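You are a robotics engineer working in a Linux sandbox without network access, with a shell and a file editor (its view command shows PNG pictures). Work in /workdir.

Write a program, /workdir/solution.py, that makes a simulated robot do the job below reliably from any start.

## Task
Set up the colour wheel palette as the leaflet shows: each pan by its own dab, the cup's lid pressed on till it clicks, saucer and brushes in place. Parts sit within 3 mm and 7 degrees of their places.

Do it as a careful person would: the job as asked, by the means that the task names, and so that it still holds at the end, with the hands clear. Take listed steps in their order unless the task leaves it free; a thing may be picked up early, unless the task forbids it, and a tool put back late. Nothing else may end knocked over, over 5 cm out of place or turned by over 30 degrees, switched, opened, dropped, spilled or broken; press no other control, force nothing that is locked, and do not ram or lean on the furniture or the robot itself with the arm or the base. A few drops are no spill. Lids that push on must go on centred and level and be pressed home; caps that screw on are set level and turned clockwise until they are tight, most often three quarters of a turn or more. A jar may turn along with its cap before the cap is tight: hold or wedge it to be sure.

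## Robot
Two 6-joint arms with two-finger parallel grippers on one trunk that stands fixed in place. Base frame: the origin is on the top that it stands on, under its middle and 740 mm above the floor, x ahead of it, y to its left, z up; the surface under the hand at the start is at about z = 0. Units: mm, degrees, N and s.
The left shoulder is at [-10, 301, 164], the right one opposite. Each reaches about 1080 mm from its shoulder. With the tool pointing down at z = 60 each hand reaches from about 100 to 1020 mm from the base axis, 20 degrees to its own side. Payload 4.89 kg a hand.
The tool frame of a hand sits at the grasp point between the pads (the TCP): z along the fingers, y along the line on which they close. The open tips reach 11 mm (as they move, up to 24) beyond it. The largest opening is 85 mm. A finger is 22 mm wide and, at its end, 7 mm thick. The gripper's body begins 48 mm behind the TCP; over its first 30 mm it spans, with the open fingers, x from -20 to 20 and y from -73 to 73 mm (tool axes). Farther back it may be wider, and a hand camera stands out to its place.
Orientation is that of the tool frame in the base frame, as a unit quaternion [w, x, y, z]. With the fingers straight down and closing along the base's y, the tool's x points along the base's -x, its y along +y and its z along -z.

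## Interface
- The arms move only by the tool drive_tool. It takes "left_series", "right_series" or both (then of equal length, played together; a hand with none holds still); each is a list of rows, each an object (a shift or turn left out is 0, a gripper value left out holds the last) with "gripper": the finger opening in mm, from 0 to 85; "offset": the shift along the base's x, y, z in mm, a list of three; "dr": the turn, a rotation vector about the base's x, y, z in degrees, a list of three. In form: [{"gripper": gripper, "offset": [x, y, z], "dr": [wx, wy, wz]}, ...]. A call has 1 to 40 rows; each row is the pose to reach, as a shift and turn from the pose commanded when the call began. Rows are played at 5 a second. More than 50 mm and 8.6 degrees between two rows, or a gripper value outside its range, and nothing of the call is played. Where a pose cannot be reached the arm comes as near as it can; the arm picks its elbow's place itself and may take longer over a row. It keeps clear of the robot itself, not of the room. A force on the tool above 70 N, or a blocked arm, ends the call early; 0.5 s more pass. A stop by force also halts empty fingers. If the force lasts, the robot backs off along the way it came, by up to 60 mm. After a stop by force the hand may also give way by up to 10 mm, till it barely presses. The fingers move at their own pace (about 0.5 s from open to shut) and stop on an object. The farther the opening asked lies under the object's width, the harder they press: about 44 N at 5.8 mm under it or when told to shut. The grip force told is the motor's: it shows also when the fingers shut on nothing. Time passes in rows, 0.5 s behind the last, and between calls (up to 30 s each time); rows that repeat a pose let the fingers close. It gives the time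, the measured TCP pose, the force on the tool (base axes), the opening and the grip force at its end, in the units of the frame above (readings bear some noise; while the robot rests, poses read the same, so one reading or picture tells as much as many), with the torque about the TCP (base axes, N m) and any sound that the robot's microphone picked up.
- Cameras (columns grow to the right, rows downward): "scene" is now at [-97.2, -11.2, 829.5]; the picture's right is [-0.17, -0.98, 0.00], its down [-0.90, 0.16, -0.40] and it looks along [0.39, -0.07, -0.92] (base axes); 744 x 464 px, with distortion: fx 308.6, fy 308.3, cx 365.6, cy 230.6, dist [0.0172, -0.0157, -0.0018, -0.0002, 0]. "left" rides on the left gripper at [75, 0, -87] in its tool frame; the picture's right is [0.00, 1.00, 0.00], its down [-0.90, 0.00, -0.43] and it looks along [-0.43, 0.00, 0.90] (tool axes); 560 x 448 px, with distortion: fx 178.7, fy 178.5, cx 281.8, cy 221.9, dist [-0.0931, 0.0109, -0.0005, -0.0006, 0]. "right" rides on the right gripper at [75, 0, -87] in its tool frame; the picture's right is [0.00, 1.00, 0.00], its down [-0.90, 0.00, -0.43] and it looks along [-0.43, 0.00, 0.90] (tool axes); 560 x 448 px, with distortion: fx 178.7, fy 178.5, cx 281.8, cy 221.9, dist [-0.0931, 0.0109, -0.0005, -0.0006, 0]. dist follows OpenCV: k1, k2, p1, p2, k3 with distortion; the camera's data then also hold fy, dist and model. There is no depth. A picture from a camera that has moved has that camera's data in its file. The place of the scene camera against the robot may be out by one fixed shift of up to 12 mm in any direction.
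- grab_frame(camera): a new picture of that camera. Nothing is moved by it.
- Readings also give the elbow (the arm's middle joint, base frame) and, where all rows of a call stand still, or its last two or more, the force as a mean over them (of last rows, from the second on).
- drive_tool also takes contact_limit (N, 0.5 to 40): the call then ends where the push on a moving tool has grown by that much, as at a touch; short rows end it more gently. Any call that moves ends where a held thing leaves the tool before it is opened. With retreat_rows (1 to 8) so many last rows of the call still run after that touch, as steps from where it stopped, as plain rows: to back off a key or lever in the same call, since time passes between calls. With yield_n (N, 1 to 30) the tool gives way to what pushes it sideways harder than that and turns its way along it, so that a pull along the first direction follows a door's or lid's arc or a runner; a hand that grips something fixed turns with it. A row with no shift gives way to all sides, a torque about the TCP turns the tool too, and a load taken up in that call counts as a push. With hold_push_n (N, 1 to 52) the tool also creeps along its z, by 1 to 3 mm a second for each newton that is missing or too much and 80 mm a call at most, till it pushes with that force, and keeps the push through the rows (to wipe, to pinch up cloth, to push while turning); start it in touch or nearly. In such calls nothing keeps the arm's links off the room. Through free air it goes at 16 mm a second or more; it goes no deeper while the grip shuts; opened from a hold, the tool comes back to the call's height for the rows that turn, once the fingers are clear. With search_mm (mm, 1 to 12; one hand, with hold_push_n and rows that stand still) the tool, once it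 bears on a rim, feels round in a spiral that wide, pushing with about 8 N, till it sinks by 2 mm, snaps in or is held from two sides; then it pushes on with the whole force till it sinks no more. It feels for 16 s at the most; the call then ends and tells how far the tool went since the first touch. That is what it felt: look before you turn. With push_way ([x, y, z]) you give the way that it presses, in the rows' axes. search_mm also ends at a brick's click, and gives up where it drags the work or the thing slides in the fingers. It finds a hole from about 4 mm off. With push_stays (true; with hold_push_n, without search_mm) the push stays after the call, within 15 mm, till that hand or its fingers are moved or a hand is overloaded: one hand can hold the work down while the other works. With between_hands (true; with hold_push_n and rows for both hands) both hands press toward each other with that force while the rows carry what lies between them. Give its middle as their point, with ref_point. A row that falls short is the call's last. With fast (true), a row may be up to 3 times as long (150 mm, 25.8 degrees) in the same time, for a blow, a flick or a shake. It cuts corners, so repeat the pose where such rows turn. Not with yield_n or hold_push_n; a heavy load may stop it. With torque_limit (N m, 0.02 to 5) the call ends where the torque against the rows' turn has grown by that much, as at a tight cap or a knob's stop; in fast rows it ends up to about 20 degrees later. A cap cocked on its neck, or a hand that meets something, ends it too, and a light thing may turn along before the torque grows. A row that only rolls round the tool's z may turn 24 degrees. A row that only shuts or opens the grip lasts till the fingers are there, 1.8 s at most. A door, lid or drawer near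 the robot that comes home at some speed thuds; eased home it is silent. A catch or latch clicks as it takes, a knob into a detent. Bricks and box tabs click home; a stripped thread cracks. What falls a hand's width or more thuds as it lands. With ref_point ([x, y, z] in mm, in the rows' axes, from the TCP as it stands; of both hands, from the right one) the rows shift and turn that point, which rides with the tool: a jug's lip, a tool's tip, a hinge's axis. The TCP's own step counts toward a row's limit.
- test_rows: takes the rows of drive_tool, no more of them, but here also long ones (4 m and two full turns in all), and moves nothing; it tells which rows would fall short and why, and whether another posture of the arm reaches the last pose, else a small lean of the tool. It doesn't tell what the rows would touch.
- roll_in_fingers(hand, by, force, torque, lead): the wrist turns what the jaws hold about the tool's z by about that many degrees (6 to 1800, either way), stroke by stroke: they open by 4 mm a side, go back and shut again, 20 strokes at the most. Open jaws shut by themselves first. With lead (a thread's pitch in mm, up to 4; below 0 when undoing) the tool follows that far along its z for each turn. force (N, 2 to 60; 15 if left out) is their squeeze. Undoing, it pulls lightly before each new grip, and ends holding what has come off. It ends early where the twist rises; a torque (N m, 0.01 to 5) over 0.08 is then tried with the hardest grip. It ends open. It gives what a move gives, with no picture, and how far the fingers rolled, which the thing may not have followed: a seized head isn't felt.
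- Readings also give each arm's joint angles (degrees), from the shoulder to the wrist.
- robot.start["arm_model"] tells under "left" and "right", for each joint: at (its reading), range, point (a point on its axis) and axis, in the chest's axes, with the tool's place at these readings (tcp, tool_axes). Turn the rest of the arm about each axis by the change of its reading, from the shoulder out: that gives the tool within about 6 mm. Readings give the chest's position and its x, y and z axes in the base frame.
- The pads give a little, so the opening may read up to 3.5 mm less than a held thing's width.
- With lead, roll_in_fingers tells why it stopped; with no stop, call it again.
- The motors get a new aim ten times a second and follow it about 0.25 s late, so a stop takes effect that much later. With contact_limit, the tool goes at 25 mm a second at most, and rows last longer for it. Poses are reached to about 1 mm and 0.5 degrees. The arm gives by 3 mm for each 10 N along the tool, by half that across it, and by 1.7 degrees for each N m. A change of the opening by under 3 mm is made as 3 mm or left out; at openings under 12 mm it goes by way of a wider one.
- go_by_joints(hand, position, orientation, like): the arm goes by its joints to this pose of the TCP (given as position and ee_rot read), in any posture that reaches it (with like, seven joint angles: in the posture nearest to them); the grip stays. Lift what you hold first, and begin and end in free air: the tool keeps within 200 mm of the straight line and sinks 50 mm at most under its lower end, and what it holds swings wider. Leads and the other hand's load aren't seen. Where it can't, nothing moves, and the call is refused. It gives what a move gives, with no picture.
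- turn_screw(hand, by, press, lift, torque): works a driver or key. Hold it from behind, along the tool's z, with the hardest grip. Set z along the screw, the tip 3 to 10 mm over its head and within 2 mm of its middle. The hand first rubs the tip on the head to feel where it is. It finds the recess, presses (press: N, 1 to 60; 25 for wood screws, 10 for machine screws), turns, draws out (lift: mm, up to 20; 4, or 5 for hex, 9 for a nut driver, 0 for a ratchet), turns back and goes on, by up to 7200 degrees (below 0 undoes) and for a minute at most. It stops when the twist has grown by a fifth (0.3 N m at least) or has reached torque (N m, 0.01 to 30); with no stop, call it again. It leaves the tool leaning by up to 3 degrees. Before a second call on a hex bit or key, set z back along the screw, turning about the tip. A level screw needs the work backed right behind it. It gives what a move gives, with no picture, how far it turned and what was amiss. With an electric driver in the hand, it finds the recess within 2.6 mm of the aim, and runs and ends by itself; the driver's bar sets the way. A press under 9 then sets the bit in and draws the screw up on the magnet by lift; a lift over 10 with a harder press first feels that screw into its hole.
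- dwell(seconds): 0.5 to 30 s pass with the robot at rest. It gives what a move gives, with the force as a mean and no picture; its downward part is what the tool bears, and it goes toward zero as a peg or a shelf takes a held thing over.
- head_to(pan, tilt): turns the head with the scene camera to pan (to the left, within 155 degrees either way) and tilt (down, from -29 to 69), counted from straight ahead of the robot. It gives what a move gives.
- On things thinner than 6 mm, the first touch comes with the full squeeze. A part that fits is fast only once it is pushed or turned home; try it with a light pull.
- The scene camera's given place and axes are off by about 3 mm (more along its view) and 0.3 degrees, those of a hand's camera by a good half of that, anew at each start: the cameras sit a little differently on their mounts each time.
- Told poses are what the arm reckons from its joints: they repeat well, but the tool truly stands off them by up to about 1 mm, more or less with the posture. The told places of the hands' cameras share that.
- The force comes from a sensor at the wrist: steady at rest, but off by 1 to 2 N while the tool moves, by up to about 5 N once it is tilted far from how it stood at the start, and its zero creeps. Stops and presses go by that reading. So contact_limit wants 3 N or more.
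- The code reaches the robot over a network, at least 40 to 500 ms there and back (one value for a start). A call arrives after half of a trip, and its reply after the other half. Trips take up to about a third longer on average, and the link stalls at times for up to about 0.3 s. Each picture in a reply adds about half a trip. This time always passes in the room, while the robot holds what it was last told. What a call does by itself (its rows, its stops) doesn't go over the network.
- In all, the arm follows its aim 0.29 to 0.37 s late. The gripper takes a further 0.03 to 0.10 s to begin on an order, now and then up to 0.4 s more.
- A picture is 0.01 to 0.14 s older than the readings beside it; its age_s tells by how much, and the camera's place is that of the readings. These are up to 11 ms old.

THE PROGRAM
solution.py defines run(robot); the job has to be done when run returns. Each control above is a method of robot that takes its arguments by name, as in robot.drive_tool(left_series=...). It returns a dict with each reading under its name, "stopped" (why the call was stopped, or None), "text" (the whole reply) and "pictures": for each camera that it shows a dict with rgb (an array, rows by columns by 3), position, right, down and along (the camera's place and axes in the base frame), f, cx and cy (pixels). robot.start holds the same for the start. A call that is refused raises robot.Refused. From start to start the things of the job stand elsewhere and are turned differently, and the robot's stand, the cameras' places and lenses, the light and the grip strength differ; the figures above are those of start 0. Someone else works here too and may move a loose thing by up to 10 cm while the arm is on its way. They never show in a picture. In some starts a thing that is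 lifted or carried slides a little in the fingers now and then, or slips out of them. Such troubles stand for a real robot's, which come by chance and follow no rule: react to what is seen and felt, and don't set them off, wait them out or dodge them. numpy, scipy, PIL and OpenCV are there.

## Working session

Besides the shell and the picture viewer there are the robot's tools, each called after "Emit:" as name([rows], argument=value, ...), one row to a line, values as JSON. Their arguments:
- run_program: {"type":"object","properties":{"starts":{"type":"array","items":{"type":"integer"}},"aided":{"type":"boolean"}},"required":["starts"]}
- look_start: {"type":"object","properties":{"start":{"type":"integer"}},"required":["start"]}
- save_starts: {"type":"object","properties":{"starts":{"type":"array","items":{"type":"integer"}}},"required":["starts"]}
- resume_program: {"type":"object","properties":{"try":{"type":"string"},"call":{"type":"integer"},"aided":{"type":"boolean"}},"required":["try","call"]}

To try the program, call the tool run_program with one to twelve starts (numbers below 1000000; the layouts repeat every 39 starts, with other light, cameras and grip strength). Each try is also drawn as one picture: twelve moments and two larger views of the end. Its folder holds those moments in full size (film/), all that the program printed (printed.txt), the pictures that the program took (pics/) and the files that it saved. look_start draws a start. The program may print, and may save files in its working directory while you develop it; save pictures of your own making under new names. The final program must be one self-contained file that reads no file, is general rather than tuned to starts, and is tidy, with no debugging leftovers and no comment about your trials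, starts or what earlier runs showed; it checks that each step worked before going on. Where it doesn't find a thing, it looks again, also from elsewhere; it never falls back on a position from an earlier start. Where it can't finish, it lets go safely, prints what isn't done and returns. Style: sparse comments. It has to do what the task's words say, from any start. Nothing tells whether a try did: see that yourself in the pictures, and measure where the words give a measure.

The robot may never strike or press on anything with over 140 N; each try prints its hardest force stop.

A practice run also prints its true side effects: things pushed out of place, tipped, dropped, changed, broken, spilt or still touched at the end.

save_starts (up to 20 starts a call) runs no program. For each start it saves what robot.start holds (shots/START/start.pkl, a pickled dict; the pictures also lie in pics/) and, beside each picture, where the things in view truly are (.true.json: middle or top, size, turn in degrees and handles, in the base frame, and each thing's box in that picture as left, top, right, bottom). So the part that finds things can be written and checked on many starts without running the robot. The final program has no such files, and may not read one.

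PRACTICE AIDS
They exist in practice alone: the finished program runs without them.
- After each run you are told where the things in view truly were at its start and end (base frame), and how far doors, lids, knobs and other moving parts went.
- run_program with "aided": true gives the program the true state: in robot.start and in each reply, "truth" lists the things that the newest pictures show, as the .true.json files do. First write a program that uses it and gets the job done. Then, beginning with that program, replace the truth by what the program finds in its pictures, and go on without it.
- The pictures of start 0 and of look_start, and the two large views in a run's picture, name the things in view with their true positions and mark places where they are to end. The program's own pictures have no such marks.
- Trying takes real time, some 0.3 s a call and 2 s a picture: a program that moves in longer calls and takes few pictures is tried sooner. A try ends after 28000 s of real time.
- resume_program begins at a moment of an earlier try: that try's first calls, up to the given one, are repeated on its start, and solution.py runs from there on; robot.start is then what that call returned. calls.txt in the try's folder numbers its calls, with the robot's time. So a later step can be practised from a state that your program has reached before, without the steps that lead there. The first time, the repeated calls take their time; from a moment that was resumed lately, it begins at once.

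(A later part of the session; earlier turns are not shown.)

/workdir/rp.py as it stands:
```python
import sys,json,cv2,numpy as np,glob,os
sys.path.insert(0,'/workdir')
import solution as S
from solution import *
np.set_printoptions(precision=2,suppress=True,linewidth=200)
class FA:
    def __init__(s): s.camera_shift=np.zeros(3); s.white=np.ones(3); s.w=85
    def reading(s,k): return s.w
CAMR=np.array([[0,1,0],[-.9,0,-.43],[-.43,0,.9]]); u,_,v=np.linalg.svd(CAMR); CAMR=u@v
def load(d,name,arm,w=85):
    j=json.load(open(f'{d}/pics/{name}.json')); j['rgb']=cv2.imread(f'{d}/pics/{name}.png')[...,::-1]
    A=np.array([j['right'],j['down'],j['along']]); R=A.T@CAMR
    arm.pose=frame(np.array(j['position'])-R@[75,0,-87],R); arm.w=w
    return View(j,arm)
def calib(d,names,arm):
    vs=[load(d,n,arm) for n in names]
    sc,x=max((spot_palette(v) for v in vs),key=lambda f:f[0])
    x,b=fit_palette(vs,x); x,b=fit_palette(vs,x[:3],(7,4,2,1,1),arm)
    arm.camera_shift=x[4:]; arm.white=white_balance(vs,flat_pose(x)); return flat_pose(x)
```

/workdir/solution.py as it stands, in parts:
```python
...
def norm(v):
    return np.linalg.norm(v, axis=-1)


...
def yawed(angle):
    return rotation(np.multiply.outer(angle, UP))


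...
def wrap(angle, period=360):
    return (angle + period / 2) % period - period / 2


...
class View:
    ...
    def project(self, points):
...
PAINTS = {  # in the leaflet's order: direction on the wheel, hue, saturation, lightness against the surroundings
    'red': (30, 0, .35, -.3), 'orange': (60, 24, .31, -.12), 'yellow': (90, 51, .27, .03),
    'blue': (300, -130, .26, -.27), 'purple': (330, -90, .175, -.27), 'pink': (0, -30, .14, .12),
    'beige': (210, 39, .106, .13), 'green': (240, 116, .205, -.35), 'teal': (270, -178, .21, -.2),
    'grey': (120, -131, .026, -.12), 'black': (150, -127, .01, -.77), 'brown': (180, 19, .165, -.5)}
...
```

```bash
cd /workdir; cat > t_621.py <<'EOF'
import warnings; warnings.simplefilter('ignore')
from rp import *
d='runs/080_start54621'
for n in ('756_right','753_right','750_right','746_right','743_right','740_right','737_right'):
    a=FA();v=load(d,n,a,85);im=cv2.imread(f'{d}/pics/{n}.png');h=cv2.cvtColor(im,cv2.COLOR_BGR2HSV)
    g=np.array([[x,y,8.] for x in range(380,520,2) for y in range(-480,-330,2)]);px=v.project(g).round().astype(int)
    ok=(px[:,0]>=0)&(px[:,0]<560)&(px[:,1]>=0)&(px[:,1]<448);g,px=g[ok],px[ok];c=h[px[:,1],px[:,0]]
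    m=(c[:,0]>55)&(c[:,0]<95)&(c[:,1]>50)
    if m.sum()>100: print(n,'saucer at',g[m].mean(0).round(),m.sum())
EOF
python3 t_621.py; sed -n 1176,1182p solution.py
cat > t_m80.py <<'EOF'
import numpy as np,solution as S
N='blue orange black green pink grey red teal brown yellow purple beige'.split()
R={
50730:((299,-121,-89),[(238,-170,-149),(363,-168,-29),(335,-70,-119),(236,-97,-29),(301,-205,91),(362,-96,31),(337,-195,121),(228,-134,1),(298,-60,-89),(372,-132,-179),(265,-196,-119),(263,-71,121)],[(335,-256),(268,-258),(299,-133)]),
54601:((299,-21,-89),[(237,-69,31),(361,-68,151),(334,30,-119),(237,3,151),(300,-104,91),(360,4,31),(335,-94,-59),(227,-33,-179),(298,39,91),(370,-32,1),(264,-95,61),(263,29,121)],[(334,-156),(268,-157),(299,-32)]),
54605:((317,-18,-92),[(253,-64,28),(378,-68,-32),(354,31,-122),(255,8,-32),(313,-102,-92),(379,4,28),(350,-93,-62),(244,-28,-2),(318,42,88),(388,-33,-2),(278,-91,58),(282,34,118)],[(345,-154),(279,-153),(316,-30)]),
54609:((245,-31,13),[(305,-81,133),(276,40,-107),(187,-8,163),(235,-98,73),(326,-12,13),(206,24,-47),(309,21,43),(272,-98,-77),(186,-45,-167),(239,42,103),(324,-49,163),(203,-78,43)],[(369,33),(383,-32),(256,-29)]),
54613:((303,-23,-94),[(238,-66,26),(362,-75,146),(342,25,-124),(242,5,-35),(298,-106,-94),(366,-3,26),(334,-99,-64),(231,-30,-4),(308,38,86),(374,-40,-4),(263,-94,-124),(271,30,116)],[(327,-160),(261,-156),(302,-35)]),
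54617:((294,-16,-87),[(234,-67,-147),(359,-60,154),(326,37,63),(230,5,154),(298,-99,-86),(355,12,33),(334,-87,123),(222,-31,3),(290,44,93),(367,-24,-177),(262,-91,63),(255,33,123)],[(334,-148),(268,-153),(294,-27)]),
54621:((312,-131,-95),[(246,-173,-155),(370,-184,-35),(352,-84,-124),(252,-101,145),(304,-214,-95),(377,-113,25),(341,-208,-65),(240,-137,-5),(317,-71,-95),(382,-149,175),(270,-202,-125),(281,-77,115)],[(332,-270),(267,-263),(311,-143)]),
54625:((300,-21,-90),[(237,-69,-150),(362,-69,150),(336,29,60),(238,3,150),(299,-105,-90),(363,3,30),(336,-95,-60),(228,-33,0),(300,39,90),(371,-34,180),(264,-96,-120),(265,30,120)],[(333,-156),(265,-157),(299,-33)]),
54629:((298,-27,-96),[(232,-67,24),(356,-80,144),(339,21,54),(239,4,143),(290,-110,-95),(363,-9,24),(327,-104,114),(226,-31,-6),(304,34,-96),(369,-45,-6),(255,-97,54),(268,27,114)],[(318,-164),(252,-159),(298,-38)]),
54633:((322,-134,-89),[(262,-184,-149),(386,-181,151),(357,-83,61),(259,-111,151),(325,-218,92),(384,-109,31),(360,-208,121),(251,-148,2),(321,-74,91),(395,-145,1),(288,-209,61),(286,-85,121)],[(359,-268),(293,-270),(323,-146)]),
54637:((233,-30,-2),[(279,-94,-62),(283,30,57),(183,7,-31),(207,-92,58),(317,-33,-2),(211,32,-61),(308,2,-152),(243,-103,-92),(173,-28,178),(247,41,88),(306,-68,148),(181,-65,29)],[(370,-2),(367,-68),(245,-31)])}
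for s,((x,y,t),P,B) in R.items():
    M=S.yawed(t)[:2,:2];c=np.array([x,y])+M@[11.75,0]
    e=[np.linalg.norm(np.array(p[:2])-c-72*S.yawed(t+S.PAINTS[n][0])[:2,0]) for n,p in zip(N,P)]
    a=[abs(S.wrap(p[2]-t-S.PAINTS[n][0],180)) for n,p in zip(N,P)]
    b=[np.linalg.norm(np.array(q)-c-M@o) for q,o in zip(B,([123.6,33.1],[123.6,-33.1],[0,0]))]
    print(s,'pans',round(max(e),1),max(a),'brushes, cup',np.round(b,1))
EOF
python3 t_m80.py; md5sum solution.py runs/080_start54637/solution.py
```

```text
756_right saucer at [ 461. -385.    8.] 186
753_right saucer at [ 465. -402.    8.] 463
750_right saucer at [ 468. -395.    8.] 436
743_right saucer at [ 472. -407.    8.] 430
740_right saucer at [ 471. -409.    8.] 387
737_right saucer at [ 472. -398.    8.] 409

    def furniture_distance(self, p):
        """Distance to the leaflet behind the palette, the back wall, the side panel and the table."""
        x, y, z = p[..., 0], p[..., 1] - self.middle_y, p[..., 2]
        leaflet = np.max([(440 + .55 * z - x) * .87, z - 285, abs(y) - 310], 0)
        return np.min([leaflet, 700 - x, np.max([545 - y, z - 240, 190 - x], 0), z], 0)

50730 pans 1.1 0.0 brushes, cup [0.6 1.1 0.3]
54601 pans 1.4 0.0 brushes, cup [0.5 0.3 0.8]
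54605 pans 1.2 0.0 brushes, cup [0.6 0.9 0.6]
54609 pans 1.6 0.0 brushes, cup [1.4 1.6 0.8]
54613 pans 1.2 1.0 brushes, cup [0.5 0.5 0.3]
54617 pans 1.4 1.0 brushes, cup [1.4 0.1 1. ]
54621 pans 1.1 1.0 brushes, cup [1.7 0.2 0.3]
54625 pans 1.6 0.0 brushes, cup [0.4 2.  1. ]
54629 pans 1.4 1.0 brushes, cup [1.6 1.4 1.4]
54633 pans 1.9 1.0 brushes, cup [1.7 1.7 0.8]
54637 pans 1.4 1.0 brushes, cup [0.7 0.2 0.6]
5fb888c32c5a4b83b5836c75c201ceec  solution.py
5fb888c32c5a4b83b5836c75c201ceec  runs/080_start54637/solution.py
```

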